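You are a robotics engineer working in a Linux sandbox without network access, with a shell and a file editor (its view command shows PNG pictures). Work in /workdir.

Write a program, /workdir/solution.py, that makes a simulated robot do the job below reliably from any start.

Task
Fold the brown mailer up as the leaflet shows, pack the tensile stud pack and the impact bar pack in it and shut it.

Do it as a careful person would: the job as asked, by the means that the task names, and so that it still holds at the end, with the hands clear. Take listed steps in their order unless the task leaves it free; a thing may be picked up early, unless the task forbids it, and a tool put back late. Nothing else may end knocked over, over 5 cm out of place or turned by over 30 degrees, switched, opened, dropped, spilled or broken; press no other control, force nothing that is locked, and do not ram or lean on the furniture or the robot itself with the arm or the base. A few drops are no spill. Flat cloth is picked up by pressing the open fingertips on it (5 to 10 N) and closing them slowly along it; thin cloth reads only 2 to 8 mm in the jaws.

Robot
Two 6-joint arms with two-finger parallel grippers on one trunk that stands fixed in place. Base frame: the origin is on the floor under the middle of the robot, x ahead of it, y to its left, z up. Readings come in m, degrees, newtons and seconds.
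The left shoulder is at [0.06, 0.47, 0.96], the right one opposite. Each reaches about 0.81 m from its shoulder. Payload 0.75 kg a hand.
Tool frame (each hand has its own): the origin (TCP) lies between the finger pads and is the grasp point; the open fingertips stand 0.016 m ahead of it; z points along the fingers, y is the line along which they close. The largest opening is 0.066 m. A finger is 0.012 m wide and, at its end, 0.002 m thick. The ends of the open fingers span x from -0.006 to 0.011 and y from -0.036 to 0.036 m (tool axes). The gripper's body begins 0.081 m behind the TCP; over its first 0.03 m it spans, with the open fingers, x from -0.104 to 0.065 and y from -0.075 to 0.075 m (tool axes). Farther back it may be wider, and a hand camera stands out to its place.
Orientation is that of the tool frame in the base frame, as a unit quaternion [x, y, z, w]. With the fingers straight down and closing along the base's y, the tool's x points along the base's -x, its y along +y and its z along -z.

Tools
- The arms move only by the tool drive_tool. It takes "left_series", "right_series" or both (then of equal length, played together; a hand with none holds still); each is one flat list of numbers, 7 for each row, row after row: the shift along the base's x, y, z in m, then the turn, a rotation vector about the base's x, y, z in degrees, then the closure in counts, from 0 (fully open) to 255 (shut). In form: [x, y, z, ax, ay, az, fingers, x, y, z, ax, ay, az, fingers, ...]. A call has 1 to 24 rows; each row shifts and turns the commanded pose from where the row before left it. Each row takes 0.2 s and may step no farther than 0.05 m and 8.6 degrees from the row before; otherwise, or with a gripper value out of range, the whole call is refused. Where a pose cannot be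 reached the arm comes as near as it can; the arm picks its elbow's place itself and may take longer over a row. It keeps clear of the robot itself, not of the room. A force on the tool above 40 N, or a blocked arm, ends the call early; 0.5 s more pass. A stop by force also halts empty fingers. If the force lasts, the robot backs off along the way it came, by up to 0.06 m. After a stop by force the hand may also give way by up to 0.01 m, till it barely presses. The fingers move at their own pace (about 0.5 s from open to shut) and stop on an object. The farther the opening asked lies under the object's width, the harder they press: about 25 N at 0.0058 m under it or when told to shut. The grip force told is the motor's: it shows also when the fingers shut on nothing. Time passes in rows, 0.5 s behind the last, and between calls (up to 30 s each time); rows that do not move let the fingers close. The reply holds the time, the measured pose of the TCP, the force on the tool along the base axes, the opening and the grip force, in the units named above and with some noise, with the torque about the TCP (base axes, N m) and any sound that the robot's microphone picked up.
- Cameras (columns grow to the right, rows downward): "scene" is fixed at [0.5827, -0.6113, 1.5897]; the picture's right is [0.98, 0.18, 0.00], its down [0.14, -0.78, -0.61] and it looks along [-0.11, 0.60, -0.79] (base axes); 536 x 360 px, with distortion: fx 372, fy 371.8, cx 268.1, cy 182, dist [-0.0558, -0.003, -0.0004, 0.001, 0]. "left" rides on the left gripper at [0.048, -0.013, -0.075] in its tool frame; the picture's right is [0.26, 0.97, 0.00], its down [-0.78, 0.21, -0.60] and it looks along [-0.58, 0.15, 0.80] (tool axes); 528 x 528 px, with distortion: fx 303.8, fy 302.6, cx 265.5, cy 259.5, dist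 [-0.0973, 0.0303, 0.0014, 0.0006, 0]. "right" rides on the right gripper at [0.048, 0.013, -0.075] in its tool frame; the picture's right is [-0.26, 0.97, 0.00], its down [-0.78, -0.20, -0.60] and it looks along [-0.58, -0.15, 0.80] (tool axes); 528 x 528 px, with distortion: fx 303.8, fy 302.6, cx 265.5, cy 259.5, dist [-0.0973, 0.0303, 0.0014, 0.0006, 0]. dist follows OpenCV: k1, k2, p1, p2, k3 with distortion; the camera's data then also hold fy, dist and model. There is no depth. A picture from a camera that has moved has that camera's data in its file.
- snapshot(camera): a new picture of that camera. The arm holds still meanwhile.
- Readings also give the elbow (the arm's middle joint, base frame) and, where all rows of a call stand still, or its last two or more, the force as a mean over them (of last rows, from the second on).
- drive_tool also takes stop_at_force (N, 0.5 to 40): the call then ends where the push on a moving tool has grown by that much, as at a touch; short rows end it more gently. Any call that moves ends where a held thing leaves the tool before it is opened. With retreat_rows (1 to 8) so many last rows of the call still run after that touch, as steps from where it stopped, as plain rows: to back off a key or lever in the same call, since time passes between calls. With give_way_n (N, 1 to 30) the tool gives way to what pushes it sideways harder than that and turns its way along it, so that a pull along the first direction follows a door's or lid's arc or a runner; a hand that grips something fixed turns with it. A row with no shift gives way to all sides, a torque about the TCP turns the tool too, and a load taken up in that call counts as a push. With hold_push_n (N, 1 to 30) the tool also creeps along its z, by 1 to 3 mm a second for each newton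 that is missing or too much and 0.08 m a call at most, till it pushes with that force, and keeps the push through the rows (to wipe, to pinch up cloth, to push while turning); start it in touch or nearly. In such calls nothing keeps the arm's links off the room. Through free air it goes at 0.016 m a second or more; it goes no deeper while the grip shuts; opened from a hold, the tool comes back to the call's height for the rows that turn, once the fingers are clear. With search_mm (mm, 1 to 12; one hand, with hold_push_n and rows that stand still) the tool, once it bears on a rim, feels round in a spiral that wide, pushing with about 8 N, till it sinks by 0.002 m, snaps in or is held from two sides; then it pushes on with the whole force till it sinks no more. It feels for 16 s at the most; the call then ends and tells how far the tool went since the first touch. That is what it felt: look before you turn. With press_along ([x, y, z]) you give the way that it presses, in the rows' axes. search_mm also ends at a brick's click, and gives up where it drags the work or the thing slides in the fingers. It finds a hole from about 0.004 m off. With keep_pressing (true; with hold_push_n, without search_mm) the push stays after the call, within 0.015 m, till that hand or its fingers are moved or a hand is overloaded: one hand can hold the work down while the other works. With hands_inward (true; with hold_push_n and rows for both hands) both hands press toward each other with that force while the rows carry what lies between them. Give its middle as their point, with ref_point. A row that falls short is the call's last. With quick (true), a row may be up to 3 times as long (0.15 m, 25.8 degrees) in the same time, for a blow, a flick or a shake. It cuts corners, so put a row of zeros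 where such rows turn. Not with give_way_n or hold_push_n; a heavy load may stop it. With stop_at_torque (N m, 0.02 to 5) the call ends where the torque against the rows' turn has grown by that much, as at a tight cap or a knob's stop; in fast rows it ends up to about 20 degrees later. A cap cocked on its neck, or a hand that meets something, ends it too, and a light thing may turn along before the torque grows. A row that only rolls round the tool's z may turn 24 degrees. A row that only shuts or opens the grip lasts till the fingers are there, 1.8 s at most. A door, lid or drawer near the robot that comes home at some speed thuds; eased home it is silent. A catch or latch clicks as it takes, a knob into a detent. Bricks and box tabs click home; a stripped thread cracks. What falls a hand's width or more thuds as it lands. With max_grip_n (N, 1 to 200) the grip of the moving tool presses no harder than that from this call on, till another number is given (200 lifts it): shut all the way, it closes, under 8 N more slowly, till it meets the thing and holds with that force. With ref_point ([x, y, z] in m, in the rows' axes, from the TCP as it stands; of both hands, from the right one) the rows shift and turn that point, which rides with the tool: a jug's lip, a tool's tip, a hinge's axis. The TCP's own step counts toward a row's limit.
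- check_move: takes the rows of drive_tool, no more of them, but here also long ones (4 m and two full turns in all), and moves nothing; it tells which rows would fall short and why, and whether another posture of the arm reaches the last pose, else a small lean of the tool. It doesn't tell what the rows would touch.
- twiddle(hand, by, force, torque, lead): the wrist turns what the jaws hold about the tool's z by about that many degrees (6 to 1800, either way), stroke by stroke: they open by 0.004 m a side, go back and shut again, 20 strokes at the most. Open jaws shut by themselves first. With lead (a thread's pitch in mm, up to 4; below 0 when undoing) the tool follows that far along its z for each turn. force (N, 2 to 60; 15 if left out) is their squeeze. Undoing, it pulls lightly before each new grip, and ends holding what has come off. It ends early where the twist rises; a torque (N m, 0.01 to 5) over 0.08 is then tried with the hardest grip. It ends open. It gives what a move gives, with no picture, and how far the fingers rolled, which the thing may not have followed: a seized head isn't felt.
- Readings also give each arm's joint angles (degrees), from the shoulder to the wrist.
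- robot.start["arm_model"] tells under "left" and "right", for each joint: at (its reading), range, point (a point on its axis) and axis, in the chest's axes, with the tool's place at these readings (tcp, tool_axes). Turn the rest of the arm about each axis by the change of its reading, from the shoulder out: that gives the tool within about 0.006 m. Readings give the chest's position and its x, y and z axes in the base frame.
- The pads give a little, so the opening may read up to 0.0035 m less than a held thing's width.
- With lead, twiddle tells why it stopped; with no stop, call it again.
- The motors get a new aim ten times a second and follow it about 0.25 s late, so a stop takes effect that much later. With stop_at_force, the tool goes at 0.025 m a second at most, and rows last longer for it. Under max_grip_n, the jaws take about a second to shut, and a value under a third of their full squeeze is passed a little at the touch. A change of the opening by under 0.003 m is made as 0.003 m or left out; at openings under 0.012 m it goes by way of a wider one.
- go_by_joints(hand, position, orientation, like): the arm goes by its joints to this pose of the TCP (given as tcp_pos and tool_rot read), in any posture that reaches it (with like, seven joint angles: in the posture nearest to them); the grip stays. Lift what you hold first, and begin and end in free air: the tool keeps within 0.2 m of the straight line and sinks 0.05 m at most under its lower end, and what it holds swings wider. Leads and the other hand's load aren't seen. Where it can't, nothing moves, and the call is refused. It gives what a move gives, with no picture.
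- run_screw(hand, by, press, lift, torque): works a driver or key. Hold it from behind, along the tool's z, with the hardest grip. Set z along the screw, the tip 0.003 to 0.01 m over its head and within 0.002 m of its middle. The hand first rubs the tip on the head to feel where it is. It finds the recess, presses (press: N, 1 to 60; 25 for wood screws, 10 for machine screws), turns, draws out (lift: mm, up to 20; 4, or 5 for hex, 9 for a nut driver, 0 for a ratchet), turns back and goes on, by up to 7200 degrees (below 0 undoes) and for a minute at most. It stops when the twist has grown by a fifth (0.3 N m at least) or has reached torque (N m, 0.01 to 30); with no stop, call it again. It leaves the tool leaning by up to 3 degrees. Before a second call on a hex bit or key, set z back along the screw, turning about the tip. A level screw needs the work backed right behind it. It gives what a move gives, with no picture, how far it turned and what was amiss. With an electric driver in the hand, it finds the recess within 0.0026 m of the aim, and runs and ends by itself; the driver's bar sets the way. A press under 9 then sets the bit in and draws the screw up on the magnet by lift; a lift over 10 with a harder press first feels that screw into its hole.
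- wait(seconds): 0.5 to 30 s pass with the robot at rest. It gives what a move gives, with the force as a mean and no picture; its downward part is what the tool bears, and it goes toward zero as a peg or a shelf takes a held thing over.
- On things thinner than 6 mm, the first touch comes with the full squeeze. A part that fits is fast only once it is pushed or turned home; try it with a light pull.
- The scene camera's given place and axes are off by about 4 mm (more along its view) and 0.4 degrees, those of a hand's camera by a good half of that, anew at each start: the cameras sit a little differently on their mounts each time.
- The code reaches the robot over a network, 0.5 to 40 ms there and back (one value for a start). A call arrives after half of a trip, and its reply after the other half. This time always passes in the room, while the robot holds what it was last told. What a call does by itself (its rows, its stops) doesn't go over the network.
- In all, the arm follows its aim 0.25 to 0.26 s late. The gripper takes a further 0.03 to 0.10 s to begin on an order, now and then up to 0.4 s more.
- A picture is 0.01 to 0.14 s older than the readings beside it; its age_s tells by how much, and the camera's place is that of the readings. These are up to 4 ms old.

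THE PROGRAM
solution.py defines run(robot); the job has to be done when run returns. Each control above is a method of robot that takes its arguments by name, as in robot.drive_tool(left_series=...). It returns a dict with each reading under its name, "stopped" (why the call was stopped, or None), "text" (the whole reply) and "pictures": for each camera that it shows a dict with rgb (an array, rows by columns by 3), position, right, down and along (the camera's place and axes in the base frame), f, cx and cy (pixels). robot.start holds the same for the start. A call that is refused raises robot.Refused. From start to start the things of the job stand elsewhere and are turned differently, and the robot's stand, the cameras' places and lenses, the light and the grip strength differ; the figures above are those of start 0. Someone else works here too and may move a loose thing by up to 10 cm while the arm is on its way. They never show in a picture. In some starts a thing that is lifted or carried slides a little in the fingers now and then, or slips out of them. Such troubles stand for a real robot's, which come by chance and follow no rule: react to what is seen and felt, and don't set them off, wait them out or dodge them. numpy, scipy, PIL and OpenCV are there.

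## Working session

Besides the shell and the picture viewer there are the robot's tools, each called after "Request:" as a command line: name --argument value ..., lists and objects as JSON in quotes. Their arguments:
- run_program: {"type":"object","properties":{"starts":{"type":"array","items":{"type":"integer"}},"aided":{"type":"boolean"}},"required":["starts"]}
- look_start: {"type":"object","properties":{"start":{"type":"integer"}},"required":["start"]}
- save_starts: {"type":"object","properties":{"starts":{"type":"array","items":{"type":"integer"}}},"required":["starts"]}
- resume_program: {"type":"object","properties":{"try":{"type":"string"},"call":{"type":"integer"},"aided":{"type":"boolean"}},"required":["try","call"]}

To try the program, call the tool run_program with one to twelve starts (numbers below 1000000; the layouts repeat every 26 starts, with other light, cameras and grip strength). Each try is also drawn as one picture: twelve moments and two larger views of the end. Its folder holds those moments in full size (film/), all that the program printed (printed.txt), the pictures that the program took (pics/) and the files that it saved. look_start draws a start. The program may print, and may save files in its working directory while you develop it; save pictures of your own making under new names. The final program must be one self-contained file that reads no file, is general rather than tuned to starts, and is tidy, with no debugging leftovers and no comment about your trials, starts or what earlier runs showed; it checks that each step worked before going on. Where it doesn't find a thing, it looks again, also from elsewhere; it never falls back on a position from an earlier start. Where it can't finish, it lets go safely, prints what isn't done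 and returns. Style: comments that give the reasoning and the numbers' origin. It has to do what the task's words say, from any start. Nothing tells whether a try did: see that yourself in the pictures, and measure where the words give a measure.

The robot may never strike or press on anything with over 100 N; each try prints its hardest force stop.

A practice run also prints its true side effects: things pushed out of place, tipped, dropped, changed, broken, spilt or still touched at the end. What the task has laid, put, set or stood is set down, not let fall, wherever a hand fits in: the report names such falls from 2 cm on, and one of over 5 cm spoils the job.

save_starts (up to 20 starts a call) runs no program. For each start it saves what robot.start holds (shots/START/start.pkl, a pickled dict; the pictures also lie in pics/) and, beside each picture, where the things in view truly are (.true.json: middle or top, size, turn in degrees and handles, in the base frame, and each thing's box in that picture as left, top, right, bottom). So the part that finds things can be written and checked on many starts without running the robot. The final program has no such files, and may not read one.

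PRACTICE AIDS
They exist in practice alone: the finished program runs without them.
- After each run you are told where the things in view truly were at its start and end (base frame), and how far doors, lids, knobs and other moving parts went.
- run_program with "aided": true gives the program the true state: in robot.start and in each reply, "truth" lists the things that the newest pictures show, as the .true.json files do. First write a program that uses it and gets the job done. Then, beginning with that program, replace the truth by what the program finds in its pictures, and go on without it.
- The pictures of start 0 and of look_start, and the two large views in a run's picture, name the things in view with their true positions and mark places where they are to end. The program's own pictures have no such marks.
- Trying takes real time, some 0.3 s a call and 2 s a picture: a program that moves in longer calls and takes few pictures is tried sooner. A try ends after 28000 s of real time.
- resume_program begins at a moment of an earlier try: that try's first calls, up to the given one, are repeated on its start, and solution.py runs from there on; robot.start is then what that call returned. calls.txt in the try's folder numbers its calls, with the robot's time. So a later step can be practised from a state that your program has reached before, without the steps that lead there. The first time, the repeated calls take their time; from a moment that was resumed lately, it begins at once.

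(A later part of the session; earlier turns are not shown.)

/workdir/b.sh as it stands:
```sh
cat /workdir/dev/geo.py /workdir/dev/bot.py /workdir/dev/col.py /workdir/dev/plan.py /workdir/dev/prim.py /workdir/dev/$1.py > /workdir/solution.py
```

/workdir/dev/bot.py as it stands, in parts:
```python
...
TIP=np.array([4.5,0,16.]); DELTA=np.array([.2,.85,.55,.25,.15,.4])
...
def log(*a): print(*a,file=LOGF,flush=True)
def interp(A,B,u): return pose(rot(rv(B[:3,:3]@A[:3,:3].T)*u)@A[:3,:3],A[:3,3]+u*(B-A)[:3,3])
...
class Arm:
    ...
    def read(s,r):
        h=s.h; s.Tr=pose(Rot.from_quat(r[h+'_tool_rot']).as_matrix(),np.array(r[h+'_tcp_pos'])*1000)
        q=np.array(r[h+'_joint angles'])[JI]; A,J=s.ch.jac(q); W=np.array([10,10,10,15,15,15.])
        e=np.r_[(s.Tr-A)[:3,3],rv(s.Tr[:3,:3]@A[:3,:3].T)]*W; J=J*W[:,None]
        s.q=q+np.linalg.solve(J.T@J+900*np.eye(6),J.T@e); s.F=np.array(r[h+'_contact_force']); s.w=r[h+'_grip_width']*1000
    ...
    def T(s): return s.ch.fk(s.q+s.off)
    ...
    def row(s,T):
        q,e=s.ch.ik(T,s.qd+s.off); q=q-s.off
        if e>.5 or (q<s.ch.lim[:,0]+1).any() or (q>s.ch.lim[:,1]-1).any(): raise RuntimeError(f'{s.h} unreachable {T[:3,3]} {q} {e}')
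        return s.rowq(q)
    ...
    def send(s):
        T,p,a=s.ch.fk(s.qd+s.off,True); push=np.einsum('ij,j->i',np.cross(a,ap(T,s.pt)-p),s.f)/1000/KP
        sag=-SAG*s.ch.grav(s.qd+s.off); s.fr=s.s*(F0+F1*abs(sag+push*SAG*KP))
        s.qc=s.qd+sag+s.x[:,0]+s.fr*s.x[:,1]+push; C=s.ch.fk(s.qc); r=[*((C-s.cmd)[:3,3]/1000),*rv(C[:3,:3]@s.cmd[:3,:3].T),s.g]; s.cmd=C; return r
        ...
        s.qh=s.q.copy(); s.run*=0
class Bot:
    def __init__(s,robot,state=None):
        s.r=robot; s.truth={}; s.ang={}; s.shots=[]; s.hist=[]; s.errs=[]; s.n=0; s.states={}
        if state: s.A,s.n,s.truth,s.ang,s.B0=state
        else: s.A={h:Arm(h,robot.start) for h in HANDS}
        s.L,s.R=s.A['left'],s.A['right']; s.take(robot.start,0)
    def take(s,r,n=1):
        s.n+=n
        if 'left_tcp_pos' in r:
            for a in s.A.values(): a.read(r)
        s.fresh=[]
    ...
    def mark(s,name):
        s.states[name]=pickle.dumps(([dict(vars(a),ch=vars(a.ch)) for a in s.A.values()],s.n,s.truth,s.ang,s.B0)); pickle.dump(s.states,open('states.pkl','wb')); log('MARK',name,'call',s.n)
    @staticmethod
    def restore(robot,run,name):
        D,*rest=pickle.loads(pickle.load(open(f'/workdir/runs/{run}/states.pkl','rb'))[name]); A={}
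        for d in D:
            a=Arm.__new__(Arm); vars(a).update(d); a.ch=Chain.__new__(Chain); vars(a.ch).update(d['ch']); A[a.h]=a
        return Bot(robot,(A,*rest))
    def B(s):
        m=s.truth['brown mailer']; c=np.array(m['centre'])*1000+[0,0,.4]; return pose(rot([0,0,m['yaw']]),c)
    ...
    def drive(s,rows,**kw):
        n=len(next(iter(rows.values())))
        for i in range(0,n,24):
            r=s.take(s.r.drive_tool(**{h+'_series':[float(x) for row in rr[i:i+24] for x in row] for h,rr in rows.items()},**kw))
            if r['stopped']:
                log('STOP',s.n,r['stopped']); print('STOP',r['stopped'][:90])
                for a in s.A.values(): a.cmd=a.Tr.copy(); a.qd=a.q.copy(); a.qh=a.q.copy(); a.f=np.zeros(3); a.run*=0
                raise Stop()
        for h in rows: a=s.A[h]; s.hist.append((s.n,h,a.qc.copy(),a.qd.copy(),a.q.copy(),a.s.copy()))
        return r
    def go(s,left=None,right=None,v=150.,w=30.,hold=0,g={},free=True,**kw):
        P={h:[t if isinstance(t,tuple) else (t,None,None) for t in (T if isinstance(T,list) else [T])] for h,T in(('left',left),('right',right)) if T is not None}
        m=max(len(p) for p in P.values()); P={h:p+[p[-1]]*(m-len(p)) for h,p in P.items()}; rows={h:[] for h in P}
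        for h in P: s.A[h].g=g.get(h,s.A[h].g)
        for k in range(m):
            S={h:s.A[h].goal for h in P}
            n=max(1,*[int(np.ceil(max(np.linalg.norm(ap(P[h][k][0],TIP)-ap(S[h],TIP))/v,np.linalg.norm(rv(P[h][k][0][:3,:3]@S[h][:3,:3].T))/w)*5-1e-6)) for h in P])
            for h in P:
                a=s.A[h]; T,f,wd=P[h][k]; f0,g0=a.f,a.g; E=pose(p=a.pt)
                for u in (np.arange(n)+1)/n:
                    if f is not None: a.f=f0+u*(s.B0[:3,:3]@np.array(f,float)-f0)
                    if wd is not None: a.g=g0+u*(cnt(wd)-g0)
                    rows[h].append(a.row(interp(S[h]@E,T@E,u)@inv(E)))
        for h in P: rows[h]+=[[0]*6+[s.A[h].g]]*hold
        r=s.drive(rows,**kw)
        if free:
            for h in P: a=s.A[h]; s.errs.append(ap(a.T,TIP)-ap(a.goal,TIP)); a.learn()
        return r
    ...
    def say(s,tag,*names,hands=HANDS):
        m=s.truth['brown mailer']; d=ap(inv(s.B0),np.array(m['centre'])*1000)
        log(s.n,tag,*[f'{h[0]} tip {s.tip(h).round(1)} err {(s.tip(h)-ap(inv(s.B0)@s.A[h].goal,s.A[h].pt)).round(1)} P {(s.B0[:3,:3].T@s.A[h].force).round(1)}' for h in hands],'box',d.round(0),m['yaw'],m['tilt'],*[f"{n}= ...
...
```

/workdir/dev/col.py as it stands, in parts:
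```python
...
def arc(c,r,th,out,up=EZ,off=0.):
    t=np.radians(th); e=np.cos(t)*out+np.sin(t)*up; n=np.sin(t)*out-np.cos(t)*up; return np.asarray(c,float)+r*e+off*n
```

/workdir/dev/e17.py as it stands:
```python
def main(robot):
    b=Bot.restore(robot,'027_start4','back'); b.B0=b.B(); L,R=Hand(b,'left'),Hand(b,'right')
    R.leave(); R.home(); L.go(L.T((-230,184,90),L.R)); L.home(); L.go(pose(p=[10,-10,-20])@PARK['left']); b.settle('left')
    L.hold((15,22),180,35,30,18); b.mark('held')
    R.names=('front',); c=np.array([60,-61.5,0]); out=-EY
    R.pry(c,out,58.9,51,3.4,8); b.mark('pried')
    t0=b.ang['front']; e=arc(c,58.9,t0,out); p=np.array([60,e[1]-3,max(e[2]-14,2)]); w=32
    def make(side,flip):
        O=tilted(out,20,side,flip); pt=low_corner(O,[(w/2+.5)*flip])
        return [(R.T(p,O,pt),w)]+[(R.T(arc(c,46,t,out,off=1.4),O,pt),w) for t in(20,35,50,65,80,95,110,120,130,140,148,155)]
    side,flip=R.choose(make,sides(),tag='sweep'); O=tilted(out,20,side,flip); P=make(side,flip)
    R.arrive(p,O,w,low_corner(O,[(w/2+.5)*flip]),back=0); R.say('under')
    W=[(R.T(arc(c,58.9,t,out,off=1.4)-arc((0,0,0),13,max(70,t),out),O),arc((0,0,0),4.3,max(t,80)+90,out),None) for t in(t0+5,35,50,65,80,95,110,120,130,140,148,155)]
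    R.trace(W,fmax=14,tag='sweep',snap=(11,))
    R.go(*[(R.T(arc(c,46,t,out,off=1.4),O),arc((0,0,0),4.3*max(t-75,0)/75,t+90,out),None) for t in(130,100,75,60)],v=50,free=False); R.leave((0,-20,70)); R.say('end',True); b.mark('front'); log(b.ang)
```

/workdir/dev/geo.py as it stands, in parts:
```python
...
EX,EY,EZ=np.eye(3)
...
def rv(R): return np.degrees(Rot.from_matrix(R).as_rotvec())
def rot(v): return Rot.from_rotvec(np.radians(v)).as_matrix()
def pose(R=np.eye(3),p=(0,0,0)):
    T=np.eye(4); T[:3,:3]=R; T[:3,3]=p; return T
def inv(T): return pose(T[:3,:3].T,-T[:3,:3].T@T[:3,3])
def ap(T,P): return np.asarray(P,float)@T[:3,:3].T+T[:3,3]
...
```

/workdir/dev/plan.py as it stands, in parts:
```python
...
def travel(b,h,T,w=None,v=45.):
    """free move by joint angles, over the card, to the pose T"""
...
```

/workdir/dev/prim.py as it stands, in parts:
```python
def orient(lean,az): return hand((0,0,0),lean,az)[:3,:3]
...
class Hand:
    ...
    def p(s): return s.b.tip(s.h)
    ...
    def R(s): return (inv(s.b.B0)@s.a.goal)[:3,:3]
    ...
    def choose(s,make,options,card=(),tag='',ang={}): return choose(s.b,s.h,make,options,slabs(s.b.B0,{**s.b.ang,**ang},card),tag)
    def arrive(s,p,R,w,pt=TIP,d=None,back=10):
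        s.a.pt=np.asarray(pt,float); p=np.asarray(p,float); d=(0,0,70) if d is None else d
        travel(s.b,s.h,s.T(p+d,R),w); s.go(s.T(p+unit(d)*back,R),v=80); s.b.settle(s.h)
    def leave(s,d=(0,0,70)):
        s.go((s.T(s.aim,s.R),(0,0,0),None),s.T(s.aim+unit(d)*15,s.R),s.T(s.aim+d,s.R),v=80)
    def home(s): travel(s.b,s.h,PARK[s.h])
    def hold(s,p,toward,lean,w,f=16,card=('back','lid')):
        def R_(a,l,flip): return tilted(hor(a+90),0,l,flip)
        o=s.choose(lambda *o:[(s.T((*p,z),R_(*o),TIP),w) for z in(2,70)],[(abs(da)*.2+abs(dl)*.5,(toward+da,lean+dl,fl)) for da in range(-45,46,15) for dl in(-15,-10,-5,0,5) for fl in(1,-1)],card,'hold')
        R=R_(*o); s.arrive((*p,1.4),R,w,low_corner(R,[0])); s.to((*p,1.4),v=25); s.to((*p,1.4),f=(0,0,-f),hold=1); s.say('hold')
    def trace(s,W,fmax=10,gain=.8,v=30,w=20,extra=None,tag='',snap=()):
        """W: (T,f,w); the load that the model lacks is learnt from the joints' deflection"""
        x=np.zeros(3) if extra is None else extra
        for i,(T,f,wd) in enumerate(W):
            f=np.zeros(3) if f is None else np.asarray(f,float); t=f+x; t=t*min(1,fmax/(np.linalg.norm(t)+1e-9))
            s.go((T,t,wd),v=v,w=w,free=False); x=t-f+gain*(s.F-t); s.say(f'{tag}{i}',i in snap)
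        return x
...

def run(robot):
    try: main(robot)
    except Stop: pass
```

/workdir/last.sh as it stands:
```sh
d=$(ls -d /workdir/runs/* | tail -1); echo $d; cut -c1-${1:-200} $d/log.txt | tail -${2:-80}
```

```bash
cd /workdir; python3 - <<'E'
s=open('dev/bot.py').read()
s=s.replace("""        n=len(next(iter(rows.values())))
""","""        A=np.array(list(rows.values()),float); k=np.maximum(np.linalg.norm(A[...,:3],axis=2)/.049,np.linalg.norm(A[...,3:6],axis=2)/8.5).max(0).astype(int)+1
        A[...,:6]/=k[:,None]; rows=dict(zip(rows,np.repeat(A,k,1))); n=k.sum()
""")
open('dev/bot.py','w').write(s)
E
sh b.sh e17; python3 dev/dry.py 4 >/dev/null
```

```text
(no output)
```

Request:
resume_program --try "027_start4" --call 53 --aided true

```text
start 4: the program ran to its end; ended at 115 s after 18 calls; force stops 0; side effects: sp mailer is still touched; picture: runs/030_start4/film.png
truly, at the start (base frame, m): brown mailer middle [0.371, 0.027, 0.741], turned -53.0 degrees; tensile stud pack middle [0.647, -0.148, 0.756], turned -17.0 degrees; brown mailer inside top [0.375, 0.029, 0.743], turned -53.0 degrees; impact bar pack middle [0.62, -0.24, 0.756], turned -17.0 degrees; brown mailer left outer wall middle [0.294, 0.129, 0.741], turned to 0.0 degrees (shut 90.0, open 0.0); brown mailer left wall top middle [0.274, 0.155, 0.741], turned to 0.0 degrees (shut 90.0, open 0.0); brown mailer left front ear middle [0.226, 0.07, 0.741], turned to -0.0 degrees (shut 90.0, open 0.0); brown mailer left inner wall middle [0.255, 0.181, 0.741], turned to 0.0 degrees (shut 90.0, open 0.0); brown mailer left back ear middle [0.369, 0.179, 0.741], turned to 0.0 degrees (shut 90.0, open 0.0); brown mailer front wall middle [0.299, -0.028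, 0.741], turned to 0.0 degrees (shut 90.0, open 0.0); brown mailer back wall middle [0.444, 0.082, 0.741], turned to -0.0 degrees (shut 90.0, open 0.0); brown mailer left lid wing middle [0.451, 0.223, 0.741], turned to 0.0 degrees (shut 90.0, open 0.0); brown mailer lid middle [0.515, 0.136, 0.741], turned to -0.0 degrees (shut 90.0, open 0.0); brown mailer right outer wall middle [0.449, -0.075, 0.741], turned to 0.0 degrees (shut 90.0, open 0.0); brown mailer right front ear middle [0.374, -0.125, 0.741], turned to -0.0 degrees (shut 90.0, open 0.0); brown mailer right back ear middle [0.517, -0.016, 0.741], turned to 0.0 degrees (shut 90.0, open 0.0)
truly, at the end (base frame, m): brown mailer middle [0.375, 0.029, 0.741], turned -50.0 degrees; tensile stud pack middle [0.647, -0.148, 0.756], turned -17.0 degrees; impact bar pack middle [0.62, -0.24, 0.756], turned -17.0 degrees; brown mailer back wall middle [0.43, 0.075, 0.769], turned to 70.4 degrees (shut 90.0, open 0.0); brown mailer right front ear middle [0.384, -0.122, 0.742], turned to 0.0 degrees (shut 90.0, open 0.0); brown mailer front wall middle [0.305, -0.029, 0.742], turned to 0.0 degrees (shut 90.0, open 0.0); brown mailer right outer wall middle [0.457, -0.069, 0.742], turned to 0.0 degrees (shut 90.0, open 0.0); brown mailer right back ear middle [0.512, -0.016, 0.766], turned to -12.9 degrees (shut 90.0, open 0.0); brown mailer right wall top middle [0.478, -0.095, 0.742], turned to -0.0 degrees (shut 90.0, open 0.0); brown mailer lid middle [0.468, 0.106, 0.842], turned to -22.3 degrees (shut 90.0, open 0.0); brown mailer left outer wall middle [0.293, 0.128, 0.742], turned to 0.1 degrees (shut 90.0, open 0.0); brown mailer right inner wall middle [0.498, -0.12, 0.742], turned to -0.0 degrees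 (shut 90.0, open 0.0); brown mailer right lid wing middle [0.538, 0.023, 0.843], turned to 0.4 degrees (shut 90.0, open 0.0); brown mailer left wall top middle [0.272, 0.153, 0.742], turned to -0.0 degrees (shut 90.0, open 0.0); brown mailer left front ear middle [0.228, 0.066, 0.742], turned to 0.0 degrees (shut 90.0, open 0.0); brown mailer left lid wing middle [0.4, 0.191, 0.843], turned to -0.1 degrees (shut 90.0, open 0.0)
truly, parts that move: brown mailer left outer wall turns from 90 (shut) to 0 (open) degrees: 0 at the start, 0 to 0.1 on the way, 0.1 at the end; brown mailer left wall top turns from 90 (shut) to 0 (open) degrees: 0 at the start, 0 to 0 on the way, -0 at the end; brown mailer left front ear turns from 90 (shut) to 0 (open) degrees: -0 at the start, -0 to -0 on the way, 0 at the end; brown mailer left inner wall turns from 90 (shut) to 0 (open) degrees: 0 at the start, 0 to 0 on the way, -0 at the end; brown mailer left back ear turns from 90 (shut) to 0 (open) degrees: 0 at the start, -12.9 to 0 on the way, -12.9 at the end; brown mailer front wall turns from 90 (shut) to 0 (open) degrees: 0 at the start, 0 to 0.9 on the way, 0 at the end; brown mailer back wall turns from 90 (shut) to 0 (open) degrees: -0 at the start, -0 to 72.7 on the way, 70.4 at the end; brown mailer left lid wing turns from 90 (shut) to 0 (open) degrees: 0 at the start, -0.1 to 0 on the way, -0.1 at the end
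```

```bash
cd /workdir; sh last.sh 150
```

```text
/workdir/runs/030_start4
resync right 26.6 3.0
resync left 7.1 1.0
resync left 1.7 1.8
choose hold left (210, 35, -1) {}
resync left 4.2 0.4
64 hold w=30 l tip [15.2 21.4  1.9] err [ 0.2 -0.6  0.5] P [ -1.9  -0.1 -14.2] box [ 1.  1. -0.] -53.0 0
MARK held call 64
choose pry right (-10, -1) {}
68 down w=66 r tip [  60.3 -127.2   -0.5] err [ 0.3 -0.8  2.9] P [-0.8  1.8 -5.7] box [ 1.  1. -0.] -53.0 0 front=0.9
69 push w=66 r tip [  61.1 -121.3   -0.5] err [ 1.1 -2.4  0. ] P [-0.7  7.3 -1.9] box [ 1.  1. -0.] -52.0 0 front=0.8
70 push2 w=66 r tip [  63.1 -118.6   -0.1] err [2.  2.7 0.4] P [0.4 5.1 3.8] box [ 1.  3. -0.] -52.0 0 front=0.8
71 pry 15.0 r=48.4 w=66 r tip [  69.6 -101.1   25. ] err [ 6.6 15.5  9.8] P [-1.3  1.6 -4. ] box [ 1.  5. -0.] -50.0 0 front=0.0
```

```bash
cd /workdir; cat > dev/e18.py <<'E'
def main(robot):
    b=Bot.restore(robot,'018_start4','cal'); b.B0=b.B(); L,R=Hand(b,'left'),Hand(b,'right')
    L.hold((0,0),180,10,66,6,card=()); O=L.R; p=L.aim
    def drag(W,fz):
        x=np.zeros(3)
        for q,a in W:
            L.go((L.T(q+EZ*(L.p[2]),rot([0,0,a])@O),x*[1,1,0]-EZ*fz,None),v=30,w=15,free=False); x=L.F; L.say(f'drag {q} {a} yaw {rv(b.B0[:3,:3].T@L.a.T[:3,:3]@O.T).round(1)}',True)
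    V=lambda x,y:np.array([x,y,0.])
    drag([(V(0,-15),0),(V(0,-30),0),(V(0,-30),0),(V(-15,-30),0),(V(-30,-30),0),(V(-30,-30),-10),(V(-30,-30),-20)],6)
    drag([(V(-30,-15),-20),(V(-30,0),-20),(V(-30,0),-20),(V(-15,0),-20),(V(0,0),-10),(V(0,0),0)],14)
    L.leave(); L.say('end',True)
E
sh b.sh e18; python3 dev/dry.py 4 | head
```

```text
left min [ 34.  -3.  74.  -1.  42. -22.] max [ 59.  48. 103.   5.  79.  30.]
```

Request:
resume_program --try "018_start4" --call 23 --aided true

```text
start 4: the program ran to its end; ended at 69 s after 34 calls; force stops 0; side effects: none; picture: runs/031_start4/film.png
truly, at the start (base frame, m): brown mailer middle [0.371, 0.027, 0.741], turned -53.0 degrees; tensile stud pack middle [0.647, -0.148, 0.756], turned -17.0 degrees; brown mailer inside top [0.375, 0.029, 0.743], turned -53.0 degrees; impact bar pack middle [0.62, -0.24, 0.756], turned -17.0 degrees; brown mailer left outer wall middle [0.294, 0.129, 0.741], turned to 0.0 degrees (shut 90.0, open 0.0); brown mailer left wall top middle [0.274, 0.155, 0.741], turned to 0.0 degrees (shut 90.0, open 0.0); brown mailer left front ear middle [0.226, 0.07, 0.741], turned to -0.0 degrees (shut 90.0, open 0.0); brown mailer left inner wall middle [0.255, 0.181, 0.741], turned to 0.0 degrees (shut 90.0, open 0.0); brown mailer left back ear middle [0.369, 0.179, 0.741], turned to 0.0 degrees (shut 90.0, open 0.0); brown mailer front wall middle [0.299, -0.028, 0.741], turned to 0.0 degrees (shut 90.0, open 0.0); brown mailer back wall middle [0.444, 0.082, 0.741], turned to -0.0 degrees (shut 90.0, open 0.0); brown mailer left lid wing middle [0.451, 0.223, 0.741], turned to 0.0 degrees (shut 90.0, open 0.0); brown mailer lid middle [0.515, 0.136, 0.741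], turned to -0.0 degrees (shut 90.0, open 0.0); brown mailer right outer wall middle [0.449, -0.075, 0.741], turned to 0.0 degrees (shut 90.0, open 0.0); brown mailer right front ear middle [0.374, -0.125, 0.741], turned to -0.0 degrees (shut 90.0, open 0.0); brown mailer right back ear middle [0.517, -0.016, 0.741], turned to 0.0 degrees (shut 90.0, open 0.0)
truly, at the end (base frame, m): brown mailer middle [0.386, 0.015, 0.741], turned -50.0 degrees; tensile stud pack middle [0.647, -0.148, 0.756], turned -17.0 degrees; brown mailer inside top [0.389, 0.018, 0.743], turned -50.0 degrees; impact bar pack middle [0.62, -0.24, 0.756], turned -17.0 degrees; brown mailer front wall middle [0.316, -0.043, 0.742], turned to 0.1 degrees (shut 90.0, open 0.0); brown mailer back wall middle [0.457, 0.073, 0.742], turned to 0.0 degrees (shut 90.0, open 0.0); brown mailer left outer wall middle [0.305, 0.114, 0.742], turned to 0.0 degrees (shut 90.0, open 0.0); brown mailer right outer wall middle [0.468, -0.083, 0.742], turned to 0.0 degrees (shut 90.0, open 0.0); brown mailer left front ear middle [0.239, 0.052, 0.742], turned to 0.0 degrees (shut 90.0, open 0.0); brown mailer left back ear middle [0.377, 0.167, 0.742], turned to 0.0 degrees (shut 90.0, open 0.0); brown mailer left wall top middle [0.284, 0.139, 0.742], turned to 0.0 degrees (shut 90.0, open 0.0); brown mailer right front ear middle [0.395, -0.136, 0.742], turned to 0.0 degrees (shut 90.0, open 0.0); brown mailer right back ear middle [0.533, -0.022, 0.742], turned to 0.0 degrees (shut 90.0, open 0.0); brown mailer right wall top middle [0.489, -0.109, 0.742], turned to -0.0 degrees (shut 90.0, open 0.0); brown mailer left inner wall middle [0.263, 0.164, 0.742], turned to 0.0 degrees (shut 90.0, open 0.0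); brown mailer lid middle [0.525, 0.13, 0.741], turned to -0.0 degrees (shut 90.0, open 0.0)
truly, parts that move: brown mailer left outer wall turns from 90 (shut) to 0 (open) degrees: 0 at the start, 0 to 0 on the way, 0 at the end; brown mailer left wall top turns from 90 (shut) to 0 (open) degrees: 0 at the start, 0 to 0 on the way, 0 at the end; brown mailer left front ear turns from 90 (shut) to 0 (open) degrees: -0 at the start, -0 to -0 on the way, 0 at the end; brown mailer left inner wall turns from 90 (shut) to 0 (open) degrees: 0 at the start, 0 to 0 on the way, 0 at the end; brown mailer left back ear turns from 90 (shut) to 0 (open) degrees: 0 at the start, 0 to 0 on the way, 0 at the end; brown mailer front wall turns from 90 (shut) to 0 (open) degrees: 0 at the start, 0 to 0.1 on the way, 0.1 at the end; brown mailer back wall turns from 90 (shut) to 0 (open) degrees: -0 at the start, -0 to -0 on the way, 0 at the end; brown mailer left lid wing turns from 90 (shut) to 0 (open) degrees: 0 at the start, 0 to 0 on the way, 0 at the end
```

```bash
cd /workdir; sh last.sh 170
```

```text
/workdir/runs/031_start4
choose hold left (180, 10, -1) {}
29 hold w=66 l tip [ 0.8 -0.2  2.3] err [ 0.8 -0.2  0.9] P [-0.   0.1 -6.6] box [ 0.  0. -0.] -53.0 0
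31 drag [  0. -15.   0.] 0 yaw [ 0.3 -0.1  0.7] w=66 l tip [ 0.9 -3.4  1.9] err [ 0.9 11.6 -0.4] P [-1.2 -2.7 -4.6] box [ 0. -1. -0.] -53.0 0
33 drag [  0. -30.   0.] 0 yaw [-0.1  0.2  0.6] w=66 l tip [ -0.1 -24.2   2.1] err [-0.1  5.8  0.2] P [ 0.6 -4.2 -7.3] box [ -0. -17.  -0.] -53.0 0
35 drag [  0. -30.   0.] 0 yaw [-0.8  0.1  0.5] w=66 l tip [  0.4 -33.2   2.4] err [ 0.4 -3.2  0.2] P [ 1.7 -3.7 -7.4] box [  1. -25.  -0.] -53.0 0
37 drag [-15. -30.   0.] 0 yaw [-0.8 -0.3 -0.5] w=66 l tip [-14.3 -42.8   2.7] err [  0.7 -12.8   0.3] P [ 0.2 -0.5 -5. ] box [-10. -31.  -0.] -53.0 0
39 drag [-30. -30.   0.] 0 yaw [-0.2 -0.2 -1. ] w=66 l tip [-30.6 -38.6   2.3] err [-0.6 -8.6 -0.3] P [-1.8  1.9 -4. ] box [-22. -27.  -0.] -54.0 0
41 drag [-30. -30.   0.] -10 yaw [  0.1   0.8 -10.5] w=66 l tip [-34.5 -30.7   1.9] err [-4.5 -0.7 -0.5] P [ 1.6  1.9 -7.5] box [-20. -24.  -0.] -54.0 0
43 drag [-30. -30.   0.] -20 yaw [  0.3   0.5 -19.9] w=66 l tip [-30.4 -25.2   1.9] err [-0.4  4.8  0. ] P [ 5.2  0.4 -9.2] box [-12. -21.  -0.] -54.0 0
45 drag [-30. -15.   0.] -20 yaw [  0.1  -0.1 -21.4] w=66 l tip [-31.1 -24.8   2. ] err [-1.1 -9.8  0.2] P [ -1.4   2.8 -10.9] box [-12. -21.  -0.] -54.0 0
47 drag [-30.   0.   0.] -20 yaw [  0.2   0.5 -21.7] w=65 l tip [-33.9  -6.8   2.2] err [-3.9 -6.8  0.2] P [  0.8   4.5 -13.3] box [-14.  -6.  -0.] -55.0 0
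49 drag [-30.   0.   0.] -20 yaw [  0.7   0.6 -21.3] w=66 l tip [-33.7   0.7   2.1] err [-3.7  0.7 -0.2] P [  2.    4.5 -12.7] box [-14.   1.  -0.] -54.0 0
51 drag [-15.   0.   0.] -20 yaw [  0.9   0.9 -20.8] w=66 l tip [-18.3  10.4   1.8] err [-3.3 10.4 -0.3] P [  5.8   2.  -15.8] box [-0.  8. -0.] -54.0 0
53 drag [0. 0. 0.] -10 yaw [  0.7  -0.1 -10.2] w=66 l tip [ 0.5 11.9  2. ] err [ 0.5 11.9  0.2] P [  4.4  -0.7 -13. ] box [20.  9. -0.] -51.0 0
55 drag [0. 0. 0.] 0 yaw [ 0.2 -0.6  0.2] w=66 l tip [2.  7.4 2.1] err [2.  7.4 0.1] P [  0.1  -2.4 -10.7] box [19.  6. -0.] -50.0 0
57 end w=66 l tip [-0.6 -1.3 73.2] err [-0.6 -1.3  1.2] P [-0.5  0.3  0.1] box [19.  5. -0.] -50.0 0
```

```bash
cd /workdir
python3 - <<'E'
s=open('dev/bot.py').read()
s=s.replace("class Bot:\n","class Bot:\n    holder=None\n")
s=s.replace("""                    rows[h].append(a.row(interp(S[h]@E,T@E,u)@inv(E)))
        for h in P: rows[h]+=[[0]*6+[s.A[h].g]]*hold""","""                    rows[h].append(a.row(interp(S[h]@E,T@E,u)@inv(E)))
                    if s.holder and s.holder[0] not in P:
                        o=s.A[s.holder[0]]; o.f=-EZ*s.holder[1]-.7*a.f*[1,1,0]; rows.setdefault(o.h,[]).append(o.send())
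        for h in rows: rows[h]+=[[0]*6+[s.A[h].g]]*hold""")
s=s.replace("s.n,s.truth,s.ang,s.B0)); pickle.dump","s.n,s.truth,s.ang,s.B0,s.holder)); pickle.dump")
s=s.replace("if state: s.A,s.n,s.truth,s.ang,s.B0=state","if state: s.A,s.n,s.truth,s.ang,s.B0,s.holder=(*state,None)[:6]")
open('dev/bot.py','w').write(s)
s=open('dev/prim.py').read()
s=s.replace("f=(0,0,-f),hold=1); s.say('hold')","f=(0,0,-f),hold=1); s.b.holder=(s.h,f); s.say('hold')")
s=s.replace("""    def leave(s,d=(0,0,70)):
""","""    def leave(s,d=(0,0,70)):
        if s.b.holder and s.b.holder[0]==s.h: s.b.holder=None
""")
open('dev/prim.py','w').write(s)
s=open('dev/e17.py').read()
s=s.replace("L.hold((15,22),180,35,30,18)","L.hold((20,25),180,35,0,20)").replace("[60,","[38,").replace("3.4,8)","3.4,7)")
open('dev/e17.py','w').write(s)
E
sh b.sh e17; python3 dev/dry.py 4;  grep -E "choose|travel" /tmp/dry/log.txt
```

```text
right min [ 32.  -7.  84. -24.  28. -67.] max [ 66.  44. 113.  74.  81.  58.]
left min [  3.  -7.  66.   0.  26. -71.] max [ 44.  53. 106.  56.  82. 108.]
choose hold left (150, 35, 1) {}
choose pry right (0, 1) {}
choose sweep right (-30, -1) {'hands': 19}
```

Request:
resume_program --try "027_start4" --call 53 --aided true

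```text
start 4: the program ran to its end; ended at 159 s after 50 calls; force stops 0; side effects: sp mailer is still touched; picture: runs/032_start4/film.png
truly, at the start (base frame, m): brown mailer middle [0.371, 0.027, 0.741], turned -53.0 degrees; tensile stud pack middle [0.647, -0.148, 0.756], turned -17.0 degrees; brown mailer inside top [0.375, 0.029, 0.743], turned -53.0 degrees; impact bar pack middle [0.62, -0.24, 0.756], turned -17.0 degrees; brown mailer left outer wall middle [0.294, 0.129, 0.741], turned to 0.0 degrees (shut 90.0, open 0.0); brown mailer left wall top middle [0.274, 0.155, 0.741], turned to 0.0 degrees (shut 90.0, open 0.0); brown mailer left front ear middle [0.226, 0.07, 0.741], turned to -0.0 degrees (shut 90.0, open 0.0); brown mailer left inner wall middle [0.255, 0.181, 0.741], turned to 0.0 degrees (shut 90.0, open 0.0); brown mailer left back ear middle [0.369, 0.179, 0.741], turned to 0.0 degrees (shut 90.0, open 0.0); brown mailer front wall middle [0.299, -0.028, 0.741], turned to 0.0 degrees (shut 90.0, open 0.0); brown mailer back wall middle [0.444, 0.082, 0.741], turned to -0.0 degrees (shut 90.0, open 0.0); brown mailer left lid wing middle [0.451, 0.223, 0.741], turned to 0.0 degrees (shut 90.0, open 0.0); brown mailer lid middle [0.515, 0.136, 0.741], turned to -0.0 degrees (shut 90.0, open 0.0); brown mailer right outer wall middle [0.449, -0.075, 0.741], turned to 0.0 degrees (shut 90.0, open 0.0); brown mailer right front ear middle [0.374, -0.125, 0.741], turned to -0.0 degrees (shut 90.0, open 0.0); brown mailer right back ear middle [0.517, -0.016, 0.741], turned to 0.0 degrees (shut 90.0, open 0.0)
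truly, at the end (base frame, m): brown mailer middle [0.372, 0.027, 0.741], turned -53.0 degrees; tensile stud pack middle [0.647, -0.148, 0.756], turned -17.0 degrees; brown mailer inside top [0.375, 0.029, 0.743], turned -53.0 degrees; impact bar pack middle [0.62, -0.24, 0.756], turned -17.0 degrees; brown mailer back wall middle [0.428, 0.07, 0.77], turned to 72.2 degrees (shut 90.0, open 0.0); brown mailer front wall middle [0.319, -0.014, 0.77], turned to 80.5 degrees (shut 90.0, open 0.0); brown mailer right back ear middle [0.506, -0.024, 0.767], turned to -12.9 degrees (shut 90.0, open 0.0); brown mailer right outer wall middle [0.449, -0.075, 0.742], turned to 0.1 degrees (shut 90.0, open 0.0); brown mailer lid middle [0.465, 0.098, 0.844], turned to -21.8 degrees (shut 90.0, open 0.0); brown mailer right front ear middle [0.383, -0.115, 0.767], turned to -24.4 degrees (shut 90.0, open 0.0); brown mailer right wall top middle [0.469, -0.101, 0.742], turned to -0.0 degrees (shut 90.0, open 0.0); brown mailer left back ear middle [0.358, 0.169, 0.767], turned to -12.9 degrees (shut 90.0, open 0.0); brown mailer left outer wall middle [0.294, 0.128, 0.742], turned to 0.0 degrees (shut 90.0, open 0.0); brown mailer right lid wing middle [0.532, 0.012, 0.845], turned to 0.4 degrees (shut 90.0, open 0.0); brown mailer left front ear middle [0.237, 0.075, 0.767], turned to -24.4 degrees (shut 90.0, open 0.0); brown mailer right inner wall middle [0.489, -0.127, 0.742], turned to -0.0 degrees (shut 90.0, open 0.0)
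truly, parts that move: brown mailer left outer wall turns from 90 (shut) to 0 (open) degrees: 0 at the start, 0 to 0 on the way, 0 at the end; brown mailer left wall top turns from 90 (shut) to 0 (open) degrees: 0 at the start, 0 to 0 on the way, 0 at the end; brown mailer left front ear turns from 90 (shut) to 0 (open) degrees: -0 at the start, -43.1 to -0 on the way, -24.4 at the end; brown mailer left inner wall turns from 90 (shut) to 0 (open) degrees: 0 at the start, 0 to 0 on the way, -0 at the end; brown mailer left back ear turns from 90 (shut) to 0 (open) degrees: 0 at the start, -12.9 to 0 on the way, -12.9 at the end; brown mailer front wall turns from 90 (shut) to 0 (open) degrees: 0 at the start, 0 to 151.6 on the way, 80.5 at the end; brown mailer back wall turns from 90 (shut) to 0 (open) degrees: -0 at the start, -0 to 72.7 on the way, 72.2 at the end; brown mailer left lid wing turns from 90 (shut) to 0 (open) degrees: 0 at the start, -0.1 to 0 on the way, -0.1 at the end
```

```bash
cd /workdir; sh last.sh 150
```

```text
/workdir/runs/032_start4
resync right 26.6 3.0
resync left 7.1 1.0
choose hold left (210, 35, -1) {}
68 hold w=0 l tip [20.4 25.3  1.8] err [0.4 0.3 0.4] P [  2.9  -0.1 -15.5] box [ 1.  0. -0.] -53.0 0
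MARK held call 68
choose pry right (-40, 1) {'hands': 14}
travel right {'hands': 9}
73 down w=66 r tip [  38.1 -127.7   -1.2] err [ 0.1 -1.3  2.2] P [-0.9  1.9 -3.3] box [ 1.  0. -0.] -53.0 0 front=0.9
74 push w=66 r tip [  39.  -121.    -1.3] err [ 1.  -2.1 -0.1] P [-0.6  4.9 -2.8] box [ 1.  0. -0.] -53.0 0 front=0.8
75 push2 w=66 r tip [  38.9 -121.    -1.2] err [-0.1  0.   0.1] P [-0.2  6.3 -1.5] box [ 1.  0. -0.] -53.0 0 front=0.8
76 pry 15.0 r=59.0 w=66 r tip [  39.2 -119.9   10.6] err [ 0.2 -0.9 -3.4] P [0.5 5.4 2.3] box [1. 0. 1.] -53.0 0 front=12.4
77 pry 27.0 r=59.2 w=66 r tip [  39.2 -116.6   21.9] err [ 0.2 -1.9 -3.7] P [0.8 4.7 1.6] box [ 1.  0. -0.] -53.0 0 front=23.8
78 pry 39.0 r=59.3 w=66 r tip [  39.  -110.7   32.7] err [ 0.1 -2.7 -3.3] P [ 0.5  6.  -0.6] box [ 1.  0. -0.] -53.0 0 front=35.7
79 pry 51.0 r=58.4 w=66 r tip [  38.9 -100.3   42.9] err [-0.  -0.9 -1.9] P [ 0.4  5.6 -1.9] box [ 1.  0. -0.] -53.0 0 front=50.8
82 pried w=66 r tip [  39.1 -122.6  105.2] err [0.1 0.5 0.3] P [-0.6  1.3 -0.8] box [ 1.  0. -0.] -53.0 0 front=21.4
MARK pried call 82
choose sweep right (-40, -1) {'hands': 9}
87 under w=32 r tip [  37.9 -120.1    7.2] err [-0.1 -0.8 -0.3] P [ 0.9 -1.2  2.5] box [ 1.  0. -0.] -53.0 0 front=21.4
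88 sweep0 w=32 r tip [  37.9 -110.2   14.2] err [-0.1  0.2  1.5] P [-0.8  5.6 -1.8] box [ 1.  0. -0.] -53.0 0 front=28.0
89 sweep1 w=32 r tip [  38.6 -104.1   20.6] err [0.6 2.  0.2] P [-0.8  4.9 -1.8] box [ 1.  0. -0.] -53.0 0 front=36.9
90 sweep2 w=32 r tip [ 38.5 -96.4  28.9] err [ 0.5 -0.4 -3.1] P [-0.5  4.3 -0.7] box [1. 0. 1.] -53.0 0 front=48.2
91 sweep3 w=33 r tip [ 38.5 -84.7  37.5] err [ 0.5 -1.5 -3. ] P [-0.6  4.5 -0.2] box [1. 0. 1.] -53.0 0 front=62.9
92 sweep4 w=33 r tip [ 38.6 -71.9  42.4] err [ 0.6 -1.1 -2.6] P [-1.1  5.  -1.4] box [ 1.  0. -0.] -53.0 0 front=78.4
93 sweep5 w=33 r tip [ 38.5 -59.8  43.5] err [ 0.5 -0.9 -2.3] P [-0.7  3.5 -1.5] box [ 1.  0. -0.] -53.0 0 front=95.5
94 sweep6 w=32 r tip [ 38.7 -47.9  41.2] err [ 0.7 -0.8 -2.4] P [-1.   4.1 -2.3] box [ 1.  0. -0.] -53.0 0 front=112.3
95 sweep7 w=32 r tip [ 38.5 -41.2  37.6] err [ 0.5 -1.4 -2.8] P [-1.1  3.9 -2.6] box [ 1.  0. -0.] -53.0 0 front=122.7
96 sweep8 w=32 r tip [ 38.5 -35.2  33.2] err [ 0.5 -2.1 -2.9] P [-0.7  2.2 -2.2] box [ 1.  0. -0.] -53.0 0 front=133.4
97 sweep9 w=33 r tip [ 37.9 -31.3  30.2] err [-0.1 -4.  -0.4] P [-1.9  5.  -4.7] box [ 1.  0. -0.] -53.0 0 front=139.1
98 sweep10 w=33 r tip [ 37.9 -28.   26.9] err [-0.1 -4.7  1.4] P [-4.  10.3 -9.6] box [ 1.  0. -0.] -53.0 0 front=145.0
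100 sweep11 w=34 r tip [ 37.9 -25.   23. ] err [-0.1 -4.5  2.4] P [ -6.3  15.6 -15.4] box [ 1.  2. -0.] -53.0 0 front=151.6
103 end w=32 r tip [  37.7 -105.4  109.1] err [-0.3  0.3 -0. ] P [-0.3  1.1 -0.2] box [ 1.  2. -0.] -53.0 0 front=80.5
MARK front call 103
{'outerL': 0.0, 'topL': -0.0, 'fearL': -24.4, 'innerL': -0.0, 'bearL': -12.9, 'front': 80.5, 'back': 72.2, 'wingL': -0.1, 'lid': -21.8, 'outerR': 0.1,
```

```bash
cd /workdir; python3 - <<'E'
s=open('dev/prim.py').read()
s=s.replace('''
def run(robot):''','''    def ear(s,name,top=170,h=26,r=42):
        b=s.b; sx=1 if name[-1]=='R' else -1; sy=1 if name[0]=='b' else -1; wall='back' if sy>0 else 'front'; s.names=(name,wall); th=b.ang[wall]; f0=b.ang[name]
        out=sx*EX; up=arc((0,0,0),1,th+90,sy*EY); c=arc((sx*94.9,sy*61.5,0),h,th,sy*EY); A=np.r_[f0-20,np.arange(f0+10,top-8,20),top-5,top]
        def make(l0,dy,az):
            P=[(s.T(arc(c,r,t,out,up,4),orient((sx*np.interp(t,[90,170],[l0,10]),dy+sy*np.interp(t,[0,90,170],[5,0,-10])),az),TIP),0) for t in A]
            return [(pose(p=b.B0[:3,:3]@[sx*45,0,50])@P[0][0],0)]+P
        o=s.choose(make,[(abs(l0-35)*.4+abs(dy)*.4,(l0,dy,az)) for l0 in(35,25,15) for dy in(0,-10,-20,10) for az in range(-180,180,30)],('lid','tuck','wingL','wingR'),name)
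        P=make(*o); T=inv(b.B0)@P[1][0]; s.arrive(ap(T,TIP),T[:3,:3],0,d=(sx*45,0,50),back=0); s.say('behind')
        s.trace([(T,arc((0,0,0),1.4,t+90,out,up),None) for (T,_),t in zip(P[2:],A[1:])],fmax=5,v=50,w=30,tag=name,snap=(len(A)-2,))
        s.go(*[(T,(0,0,0),None) for T,_ in P[-2:-7:-1]],v=70,free=False); s.leave((sx*35,0,70)); s.say('end',True)

def run(robot):''')
open('dev/prim.py','w').write(s)
E
cat > dev/e19.py <<'E'
def main(robot):
    b=Bot.restore(robot,'032_start4','front'); b.B0=b.B(); L,R=Hand(b,'left'),Hand(b,'right')
    R.home(); L.leave(); L.hold((-20,0),180,30,0,14,card=('back','lid','front','wingL')); b.mark('held')
    R.ear('bearR'); b.mark('e1'); R.ear('fearR'); b.mark('ears'); log(b.ang)
E
sh b.sh e19; python3 dev/dry.py 4;  grep -E "choose|travel" /tmp/dry/log.txt
```

```text
call 118 line [4] {'hands': 5}
call 119 line [4] {'hands': 7}
call 120 line [4] {'hands': 7}
call 121 line [4] {'hands': 4}
call 123 line [4] {'hands': 5}
right min [25. -7. 45.  0. 29. 32.] max [ 50.  66. 107.  56.  81. 157.]
left min [ 55.  31.  91. -53.  25.   3.] max [59. 44. 93. -1. 36. 81.]
choose hold left (180, 20, -1) {}
choose bearR right (15, -20, 150) {'reach': 12, 'limit': 3, 'hands': 4}
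choose fearR right (35, 0, 120) {'table': 23, 'hands': 18}
```

Request:
resume_program --try "032_start4" --call 103 --aided true

```text
start 4: the program ran to its end; ended at 217 s after 48 calls; force stops 0; side effects: sp mailer is still touched; picture: runs/033_start4/film.png
truly, at the start (base frame, m): brown mailer middle [0.371, 0.027, 0.741], turned -53.0 degrees; tensile stud pack middle [0.647, -0.148, 0.756], turned -17.0 degrees; brown mailer inside top [0.375, 0.029, 0.743], turned -53.0 degrees; impact bar pack middle [0.62, -0.24, 0.756], turned -17.0 degrees; brown mailer left outer wall middle [0.294, 0.129, 0.741], turned to 0.0 degrees (shut 90.0, open 0.0); brown mailer left wall top middle [0.274, 0.155, 0.741], turned to 0.0 degrees (shut 90.0, open 0.0); brown mailer left front ear middle [0.226, 0.07, 0.741], turned to -0.0 degrees (shut 90.0, open 0.0); brown mailer left inner wall middle [0.255, 0.181, 0.741], turned to 0.0 degrees (shut 90.0, open 0.0); brown mailer left back ear middle [0.369, 0.179, 0.741], turned to 0.0 degrees (shut 90.0, open 0.0); brown mailer front wall middle [0.299, -0.028, 0.741], turned to 0.0 degrees (shut 90.0, open 0.0); brown mailer back wall middle [0.444, 0.082, 0.741], turned to -0.0 degrees (shut 90.0, open 0.0); brown mailer left lid wing middle [0.451, 0.223, 0.741], turned to 0.0 degrees (shut 90.0, open 0.0); brown mailer lid middle [0.515, 0.136, 0.741], turned to -0.0 degrees (shut 90.0, open 0.0); brown mailer right outer wall middle [0.449, -0.075, 0.741], turned to 0.0 degrees (shut 90.0, open 0.0); brown mailer right front ear middle [0.374, -0.125, 0.741], turned to -0.0 degrees (shut 90.0, open 0.0); brown mailer right back ear middle [0.517, -0.016, 0.741], turned to 0.0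 degrees (shut 90.0, open 0.0)
truly, at the end (base frame, m): brown mailer middle [0.367, 0.028, 0.741], turned -53.0 degrees; tensile stud pack middle [0.647, -0.148, 0.756], turned -17.0 degrees; brown mailer inside top [0.37, 0.031, 0.743], turned -53.0 degrees; impact bar pack middle [0.62, -0.24, 0.756], turned -17.0 degrees; brown mailer front wall middle [0.313, -0.013, 0.77], turned to 77.9 degrees (shut 90.0, open 0.0); brown mailer back wall middle [0.428, 0.074, 0.767], turned to 61.0 degrees (shut 90.0, open 0.0); brown mailer right front ear middle [0.393, -0.073, 0.775], turned to 86.5 degrees (shut 90.0, open 0.0); brown mailer right wall top middle [0.464, -0.1, 0.742], turned to 0.2 degrees (shut 90.0, open 0.0); brown mailer right back ear middle [0.477, -0.026, 0.778], turned to 58.7 degrees (shut 90.0, open 0.0); brown mailer right outer wall middle [0.444, -0.074, 0.742], turned to 0.2 degrees (shut 90.0, open 0.0); brown mailer left outer wall middle [0.29, 0.13, 0.742], turned to 0.1 degrees (shut 90.0, open 0.0); brown mailer right inner wall middle [0.484, -0.126, 0.742], turned to -0.0 degrees (shut 90.0, open 0.0); brown mailer left front ear middle [0.232, 0.076, 0.767], turned to -24.6 degrees (shut 90.0, open 0.0); brown mailer lid middle [0.478, 0.112, 0.827], turned to -26.3 degrees (shut 90.0, open 0.0); brown mailer right lid wing middle [0.545, 0.026, 0.828], turned to 0.3 degrees (shut 90.0, open 0.0); brown mailer left lid wing middle [0.413, 0.2, 0.828], turned to -0.1 degrees (shut 90.0, open 0.0)
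truly, parts that move: brown mailer left outer wall turns from 90 (shut) to 0 (open) degrees: 0 at the start, 0 to 0.2 on the way, 0.1 at the end; brown mailer left wall top turns from 90 (shut) to 0 (open) degrees: 0 at the start, 0 to 0 on the way, -0 at the end; brown mailer left front ear turns from 90 (shut) to 0 (open) degrees: -0 at the start, -43.1 to -0 on the way, -24.6 at the end; brown mailer left inner wall turns from 90 (shut) to 0 (open) degrees: 0 at the start, 0 to 0 on the way, -0 at the end; brown mailer left back ear turns from 90 (shut) to 0 (open) degrees: 0 at the start, -12.9 to 0 on the way, -8.6 at the end; brown mailer front wall turns from 90 (shut) to 0 (open) degrees: 0 at the start, 0 to 151.6 on the way, 77.9 at the end; brown mailer back wall turns from 90 (shut) to 0 (open) degrees: -0 at the start, -0 to 84.6 on the way, 61 at the end; brown mailer left lid wing turns from 90 (shut) to 0 (open) degrees: 0 at the start, -0.1 to 0 on the way, -0.1 at the end
```

```bash
cd /workdir; sh last.sh 150
```

```text
/workdir/runs/033_start4
choose hold left (180, 20, -1) {}
resync left 5.4 1.6
resync left 4.1 0.7
112 hold w=0 l tip [-17.9  -0.3   1.9] err [ 2.1 -0.3  0.5] P [ -1.3   0.1 -13.4] box [ 0. -0. -0.] -53.0 0
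MARK held call 112
choose bearR right (35, -20, 120) {'reach': -3, 'limit': -4, 'hands': -8, 'card': 20}
travel right {'reach': -3, 'limit': 3}
resync right 4.6 1.0
resync right 22.3 2.3
resync right 22.4 2.6
resync right 22.1 2.6
  ODD 117 ['right hand out of reach, approached as far as the arm can: row 1 (row 1: joint 2 at its end (1 is at the shoulder); short by 0.011 m and 2
resync right 21.4 2.8
117 behind w=0 r tip [143.5 102.8  28.9] err [15.5  8.5 12.1] P [-2.1 -7.3 -1.4] box [-1. -1. -0.] -52.0 0 bearR=-11.5 back=66.5
118 bearR0 w=0 r tip [143.5  78.2  36.4] err [ 6.9  2.9 13.5] P [-1.9  4.7 -2.8] box [-3. -2. -0.] -53.0 0 bearR=0.8 back=81.0
119 bearR1 w=0 r tip [135.4  58.6  25.6] err [-0.8 -2.7 -1.7] P [-2.1  8.1 -0.9] box [-3. -3. -0.] -53.0 0 bearR=26.2 back=84.6
120 bearR2 w=0 r tip [91.4 31.4  5.8] err [-39.4 -17.  -25.7] P [ 8.7  2.3 16.9] box [-4. -3. -0.] -53.0 0 bearR=94.7 back=71.3
121 bearR3 w=0 r tip [82.9 14.9  6.3] err [-38.1 -23.  -28.5] P [12.1  2.  23.1] box [-4. -3. -0.] -53.0 0 bearR=101.9 back=69.3
122 bearR4 w=0 r tip [69.   7.5  6.4] err [-39.2 -23.8 -30.6] P [13.   0.8 25.7] box [-4. -3. -0.] -53.0 0 bearR=105.8 back=66.0
123 bearR5 w=0 r tip [55.   5.   6.3] err [-38.7 -24.3 -31.3] P [12.3  2.9 28.1] box [-4. -3. -0.] -53.0 0 bearR=111.5 back=63.4
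124 bearR6 w=0 r tip [33.6  6.2  6.4] err [-45.7 -25.9 -30.4] P [14.   2.3 40.9] box [-4. -3. -0.] -53.0 0 bearR=62.6 back=60.9
  ODD 125 ['right hand out of reach, approached as far as the arm can: row 2 (row 2: the arm would meet the other arm; short by 0.007 m and 2.0 degree
125 bearR7 w=0 r tip [24.7 11.   6.5] err [-42.2 -28.4 -27.9] P [ 2.5 26.9 -1.3] box [-4. -3. -0.] -53.0 0 bearR=58.7 back=60.9
  ODD 126 ['left hand out of reach, approached as far as the arm can: row 1 (row 1: the arm would meet the other arm; short by 0.004 m and 0.0 degrees
126 bearR8 w=0 r tip [24.7 12.4  7.6] err [-33.1 -38.  -23.2] P [ -21.9   85.2 -137.5] box [-4. -3. -0.] -53.0 0 bearR=58.7 back=60.9
  ODD 127 ['left hand out of reach, approached as far as the arm can: row 1 (row 1: the arm would meet the other arm; short by 0.006 m and 0.0 degrees
127 bearR9 w=0 r tip [24.6 12.7  7.9] err [-30.8 -42.7 -21.3] P [ -30.5  100.  -194.9] box [-4. -3. -0.] -53.0 0 bearR=58.7 back=60.9
  ODD 128 ['right hand out of reach, approached as far as the arm can: row 1 (row 1: the arm would meet the other arm; short by 0.004 m and 1.0 degree
129 bearR10 w=0 r tip [24.6 12.8  8.2] err [-29.6 -46.  -20. ] P [ -34.5  108.7 -227.8] box [-4. -3. -0.] -53.0 0 bearR=58.7 back=60.9
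resync right 45.1 14.8
132 end w=0 r tip [104.5  -8.8 107.5] err [-24.2 -38.1  -0.2] P [-17.1  71.4 -82.3] box [-4. -3. -0.] -53.0 0 bearR=58.7 back=61.0
MARK e1 call 132
choose fearR right (35, -10, -180) {'hands': 6}
136 behind w=0 r tip [122.8 -98.3  19.8] err [ 0.7 -0.6 -0.4] P [-0.7  1.  -2. ] box [-4. -3. -0.] -53.0 0 fearR=-16.3 front=77.9
137 fearR0 w=0 r tip [135.1 -78.6  23.8] err [0.5 1.4 0.6] P [ 0.1  1.2 -1.2] box [-4. -3. -0.] -53.0 0 fearR=3.3 front=78.1
138 fearR1 w=0 r tip [137.  -65.9  24.9] err [-0.1 -0.2 -0.7] P [-0.3  0.4 -1.5] box [-4. -3. -0.] -53.0 0 fearR=16.1 front=79.1
139 fearR2 w=0 r tip [134.1 -52.3  26.5] err [-0.4 -0.8 -1.6] P [-0.5 -0.5 -0.4] box [-4. -3. -0.] -53.0 0 fearR=29.5 front=81.3
140 fearR3 w=0 r tip [126.6 -41.5  28.1] err [-0.5 -2.4 -2.1] P [-0.6 -1.3  0.8] box [-4. -3. -0.] -53.0 0 fearR=45.7 front=82.1
141 fearR4 w=0 r tip [114.5 -32.2  30.9] err [-1.4 -2.4 -0.9] P [-0.6 -1.9  0.5] box [-4. -3. -0.] -53.0 0 fearR=66.0 front=82.1
142 fearR5 w=0 r tip [100.7 -27.7  31. ] err [-1.4 -2.8 -1.7] P [-0.9 -0.4 -1.1] box [-4. -3. -0.] -53.0 0 fearR=84.7 front=82.1
143 fearR6 w=0 r tip [ 86.  -26.1  31.3] err [-1.4 -1.1 -1.3] P [-0.2 -2.9 -0.9] box [-4. -3. -0.] -53.0 0 fearR=103.8 front=78.5
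144 fearR7 w=0 r tip [ 73.  -33.9  28.2] err [-0.7 -4.  -3.6] P [-0.2 -1.7 -1.1] box [-4. -3. -0.] -53.0 0 fearR=123.0 front=77.9
145 fearR8 w=0 r tip [ 65.1 -41.4  27.4] err [ 2.6 -2.1 -2.8] P [-0.9 -0.1 -1.9] box [-4. -3. -0.] -53.0 0 fearR=141.6 front=77.9
146 fearR9 w=0 r tip [ 55.8 -51.7  27.7] err [ 0.4 -0.3 -0.4] P [-0.1 -1.7 -1.5] box [-4. -3. -0.] -53.0 0 fearR=161.0 front=77.9
148 fearR10 w=0 r tip [ 54.9 -55.3  27.2] err [ 0.7 -0.5 -0.4] P [ 0.1 -2.2 -0.5] box [-4. -3. -0.] -53.0 0 fearR=166.0? front=77.9
151 end w=0 r tip [136.9 -23.9 102.6] err [-0.2  1.1 -0. ] P [ 0.3 -1.9  0.9] box [-4. -3. -0.] -53.0 0 fearR=86.5 front=77.9
MARK ears call 151
{'outerL': 0.1, 'topL': -0.0, 'fearL': -24.6, 'innerL': -0.0, 'bearL': -8.6, 'front': 77.9, 'back': 61.0, 'wingL': -0.1, 'lid': -26.3, 'outerR': 0.2, 
```

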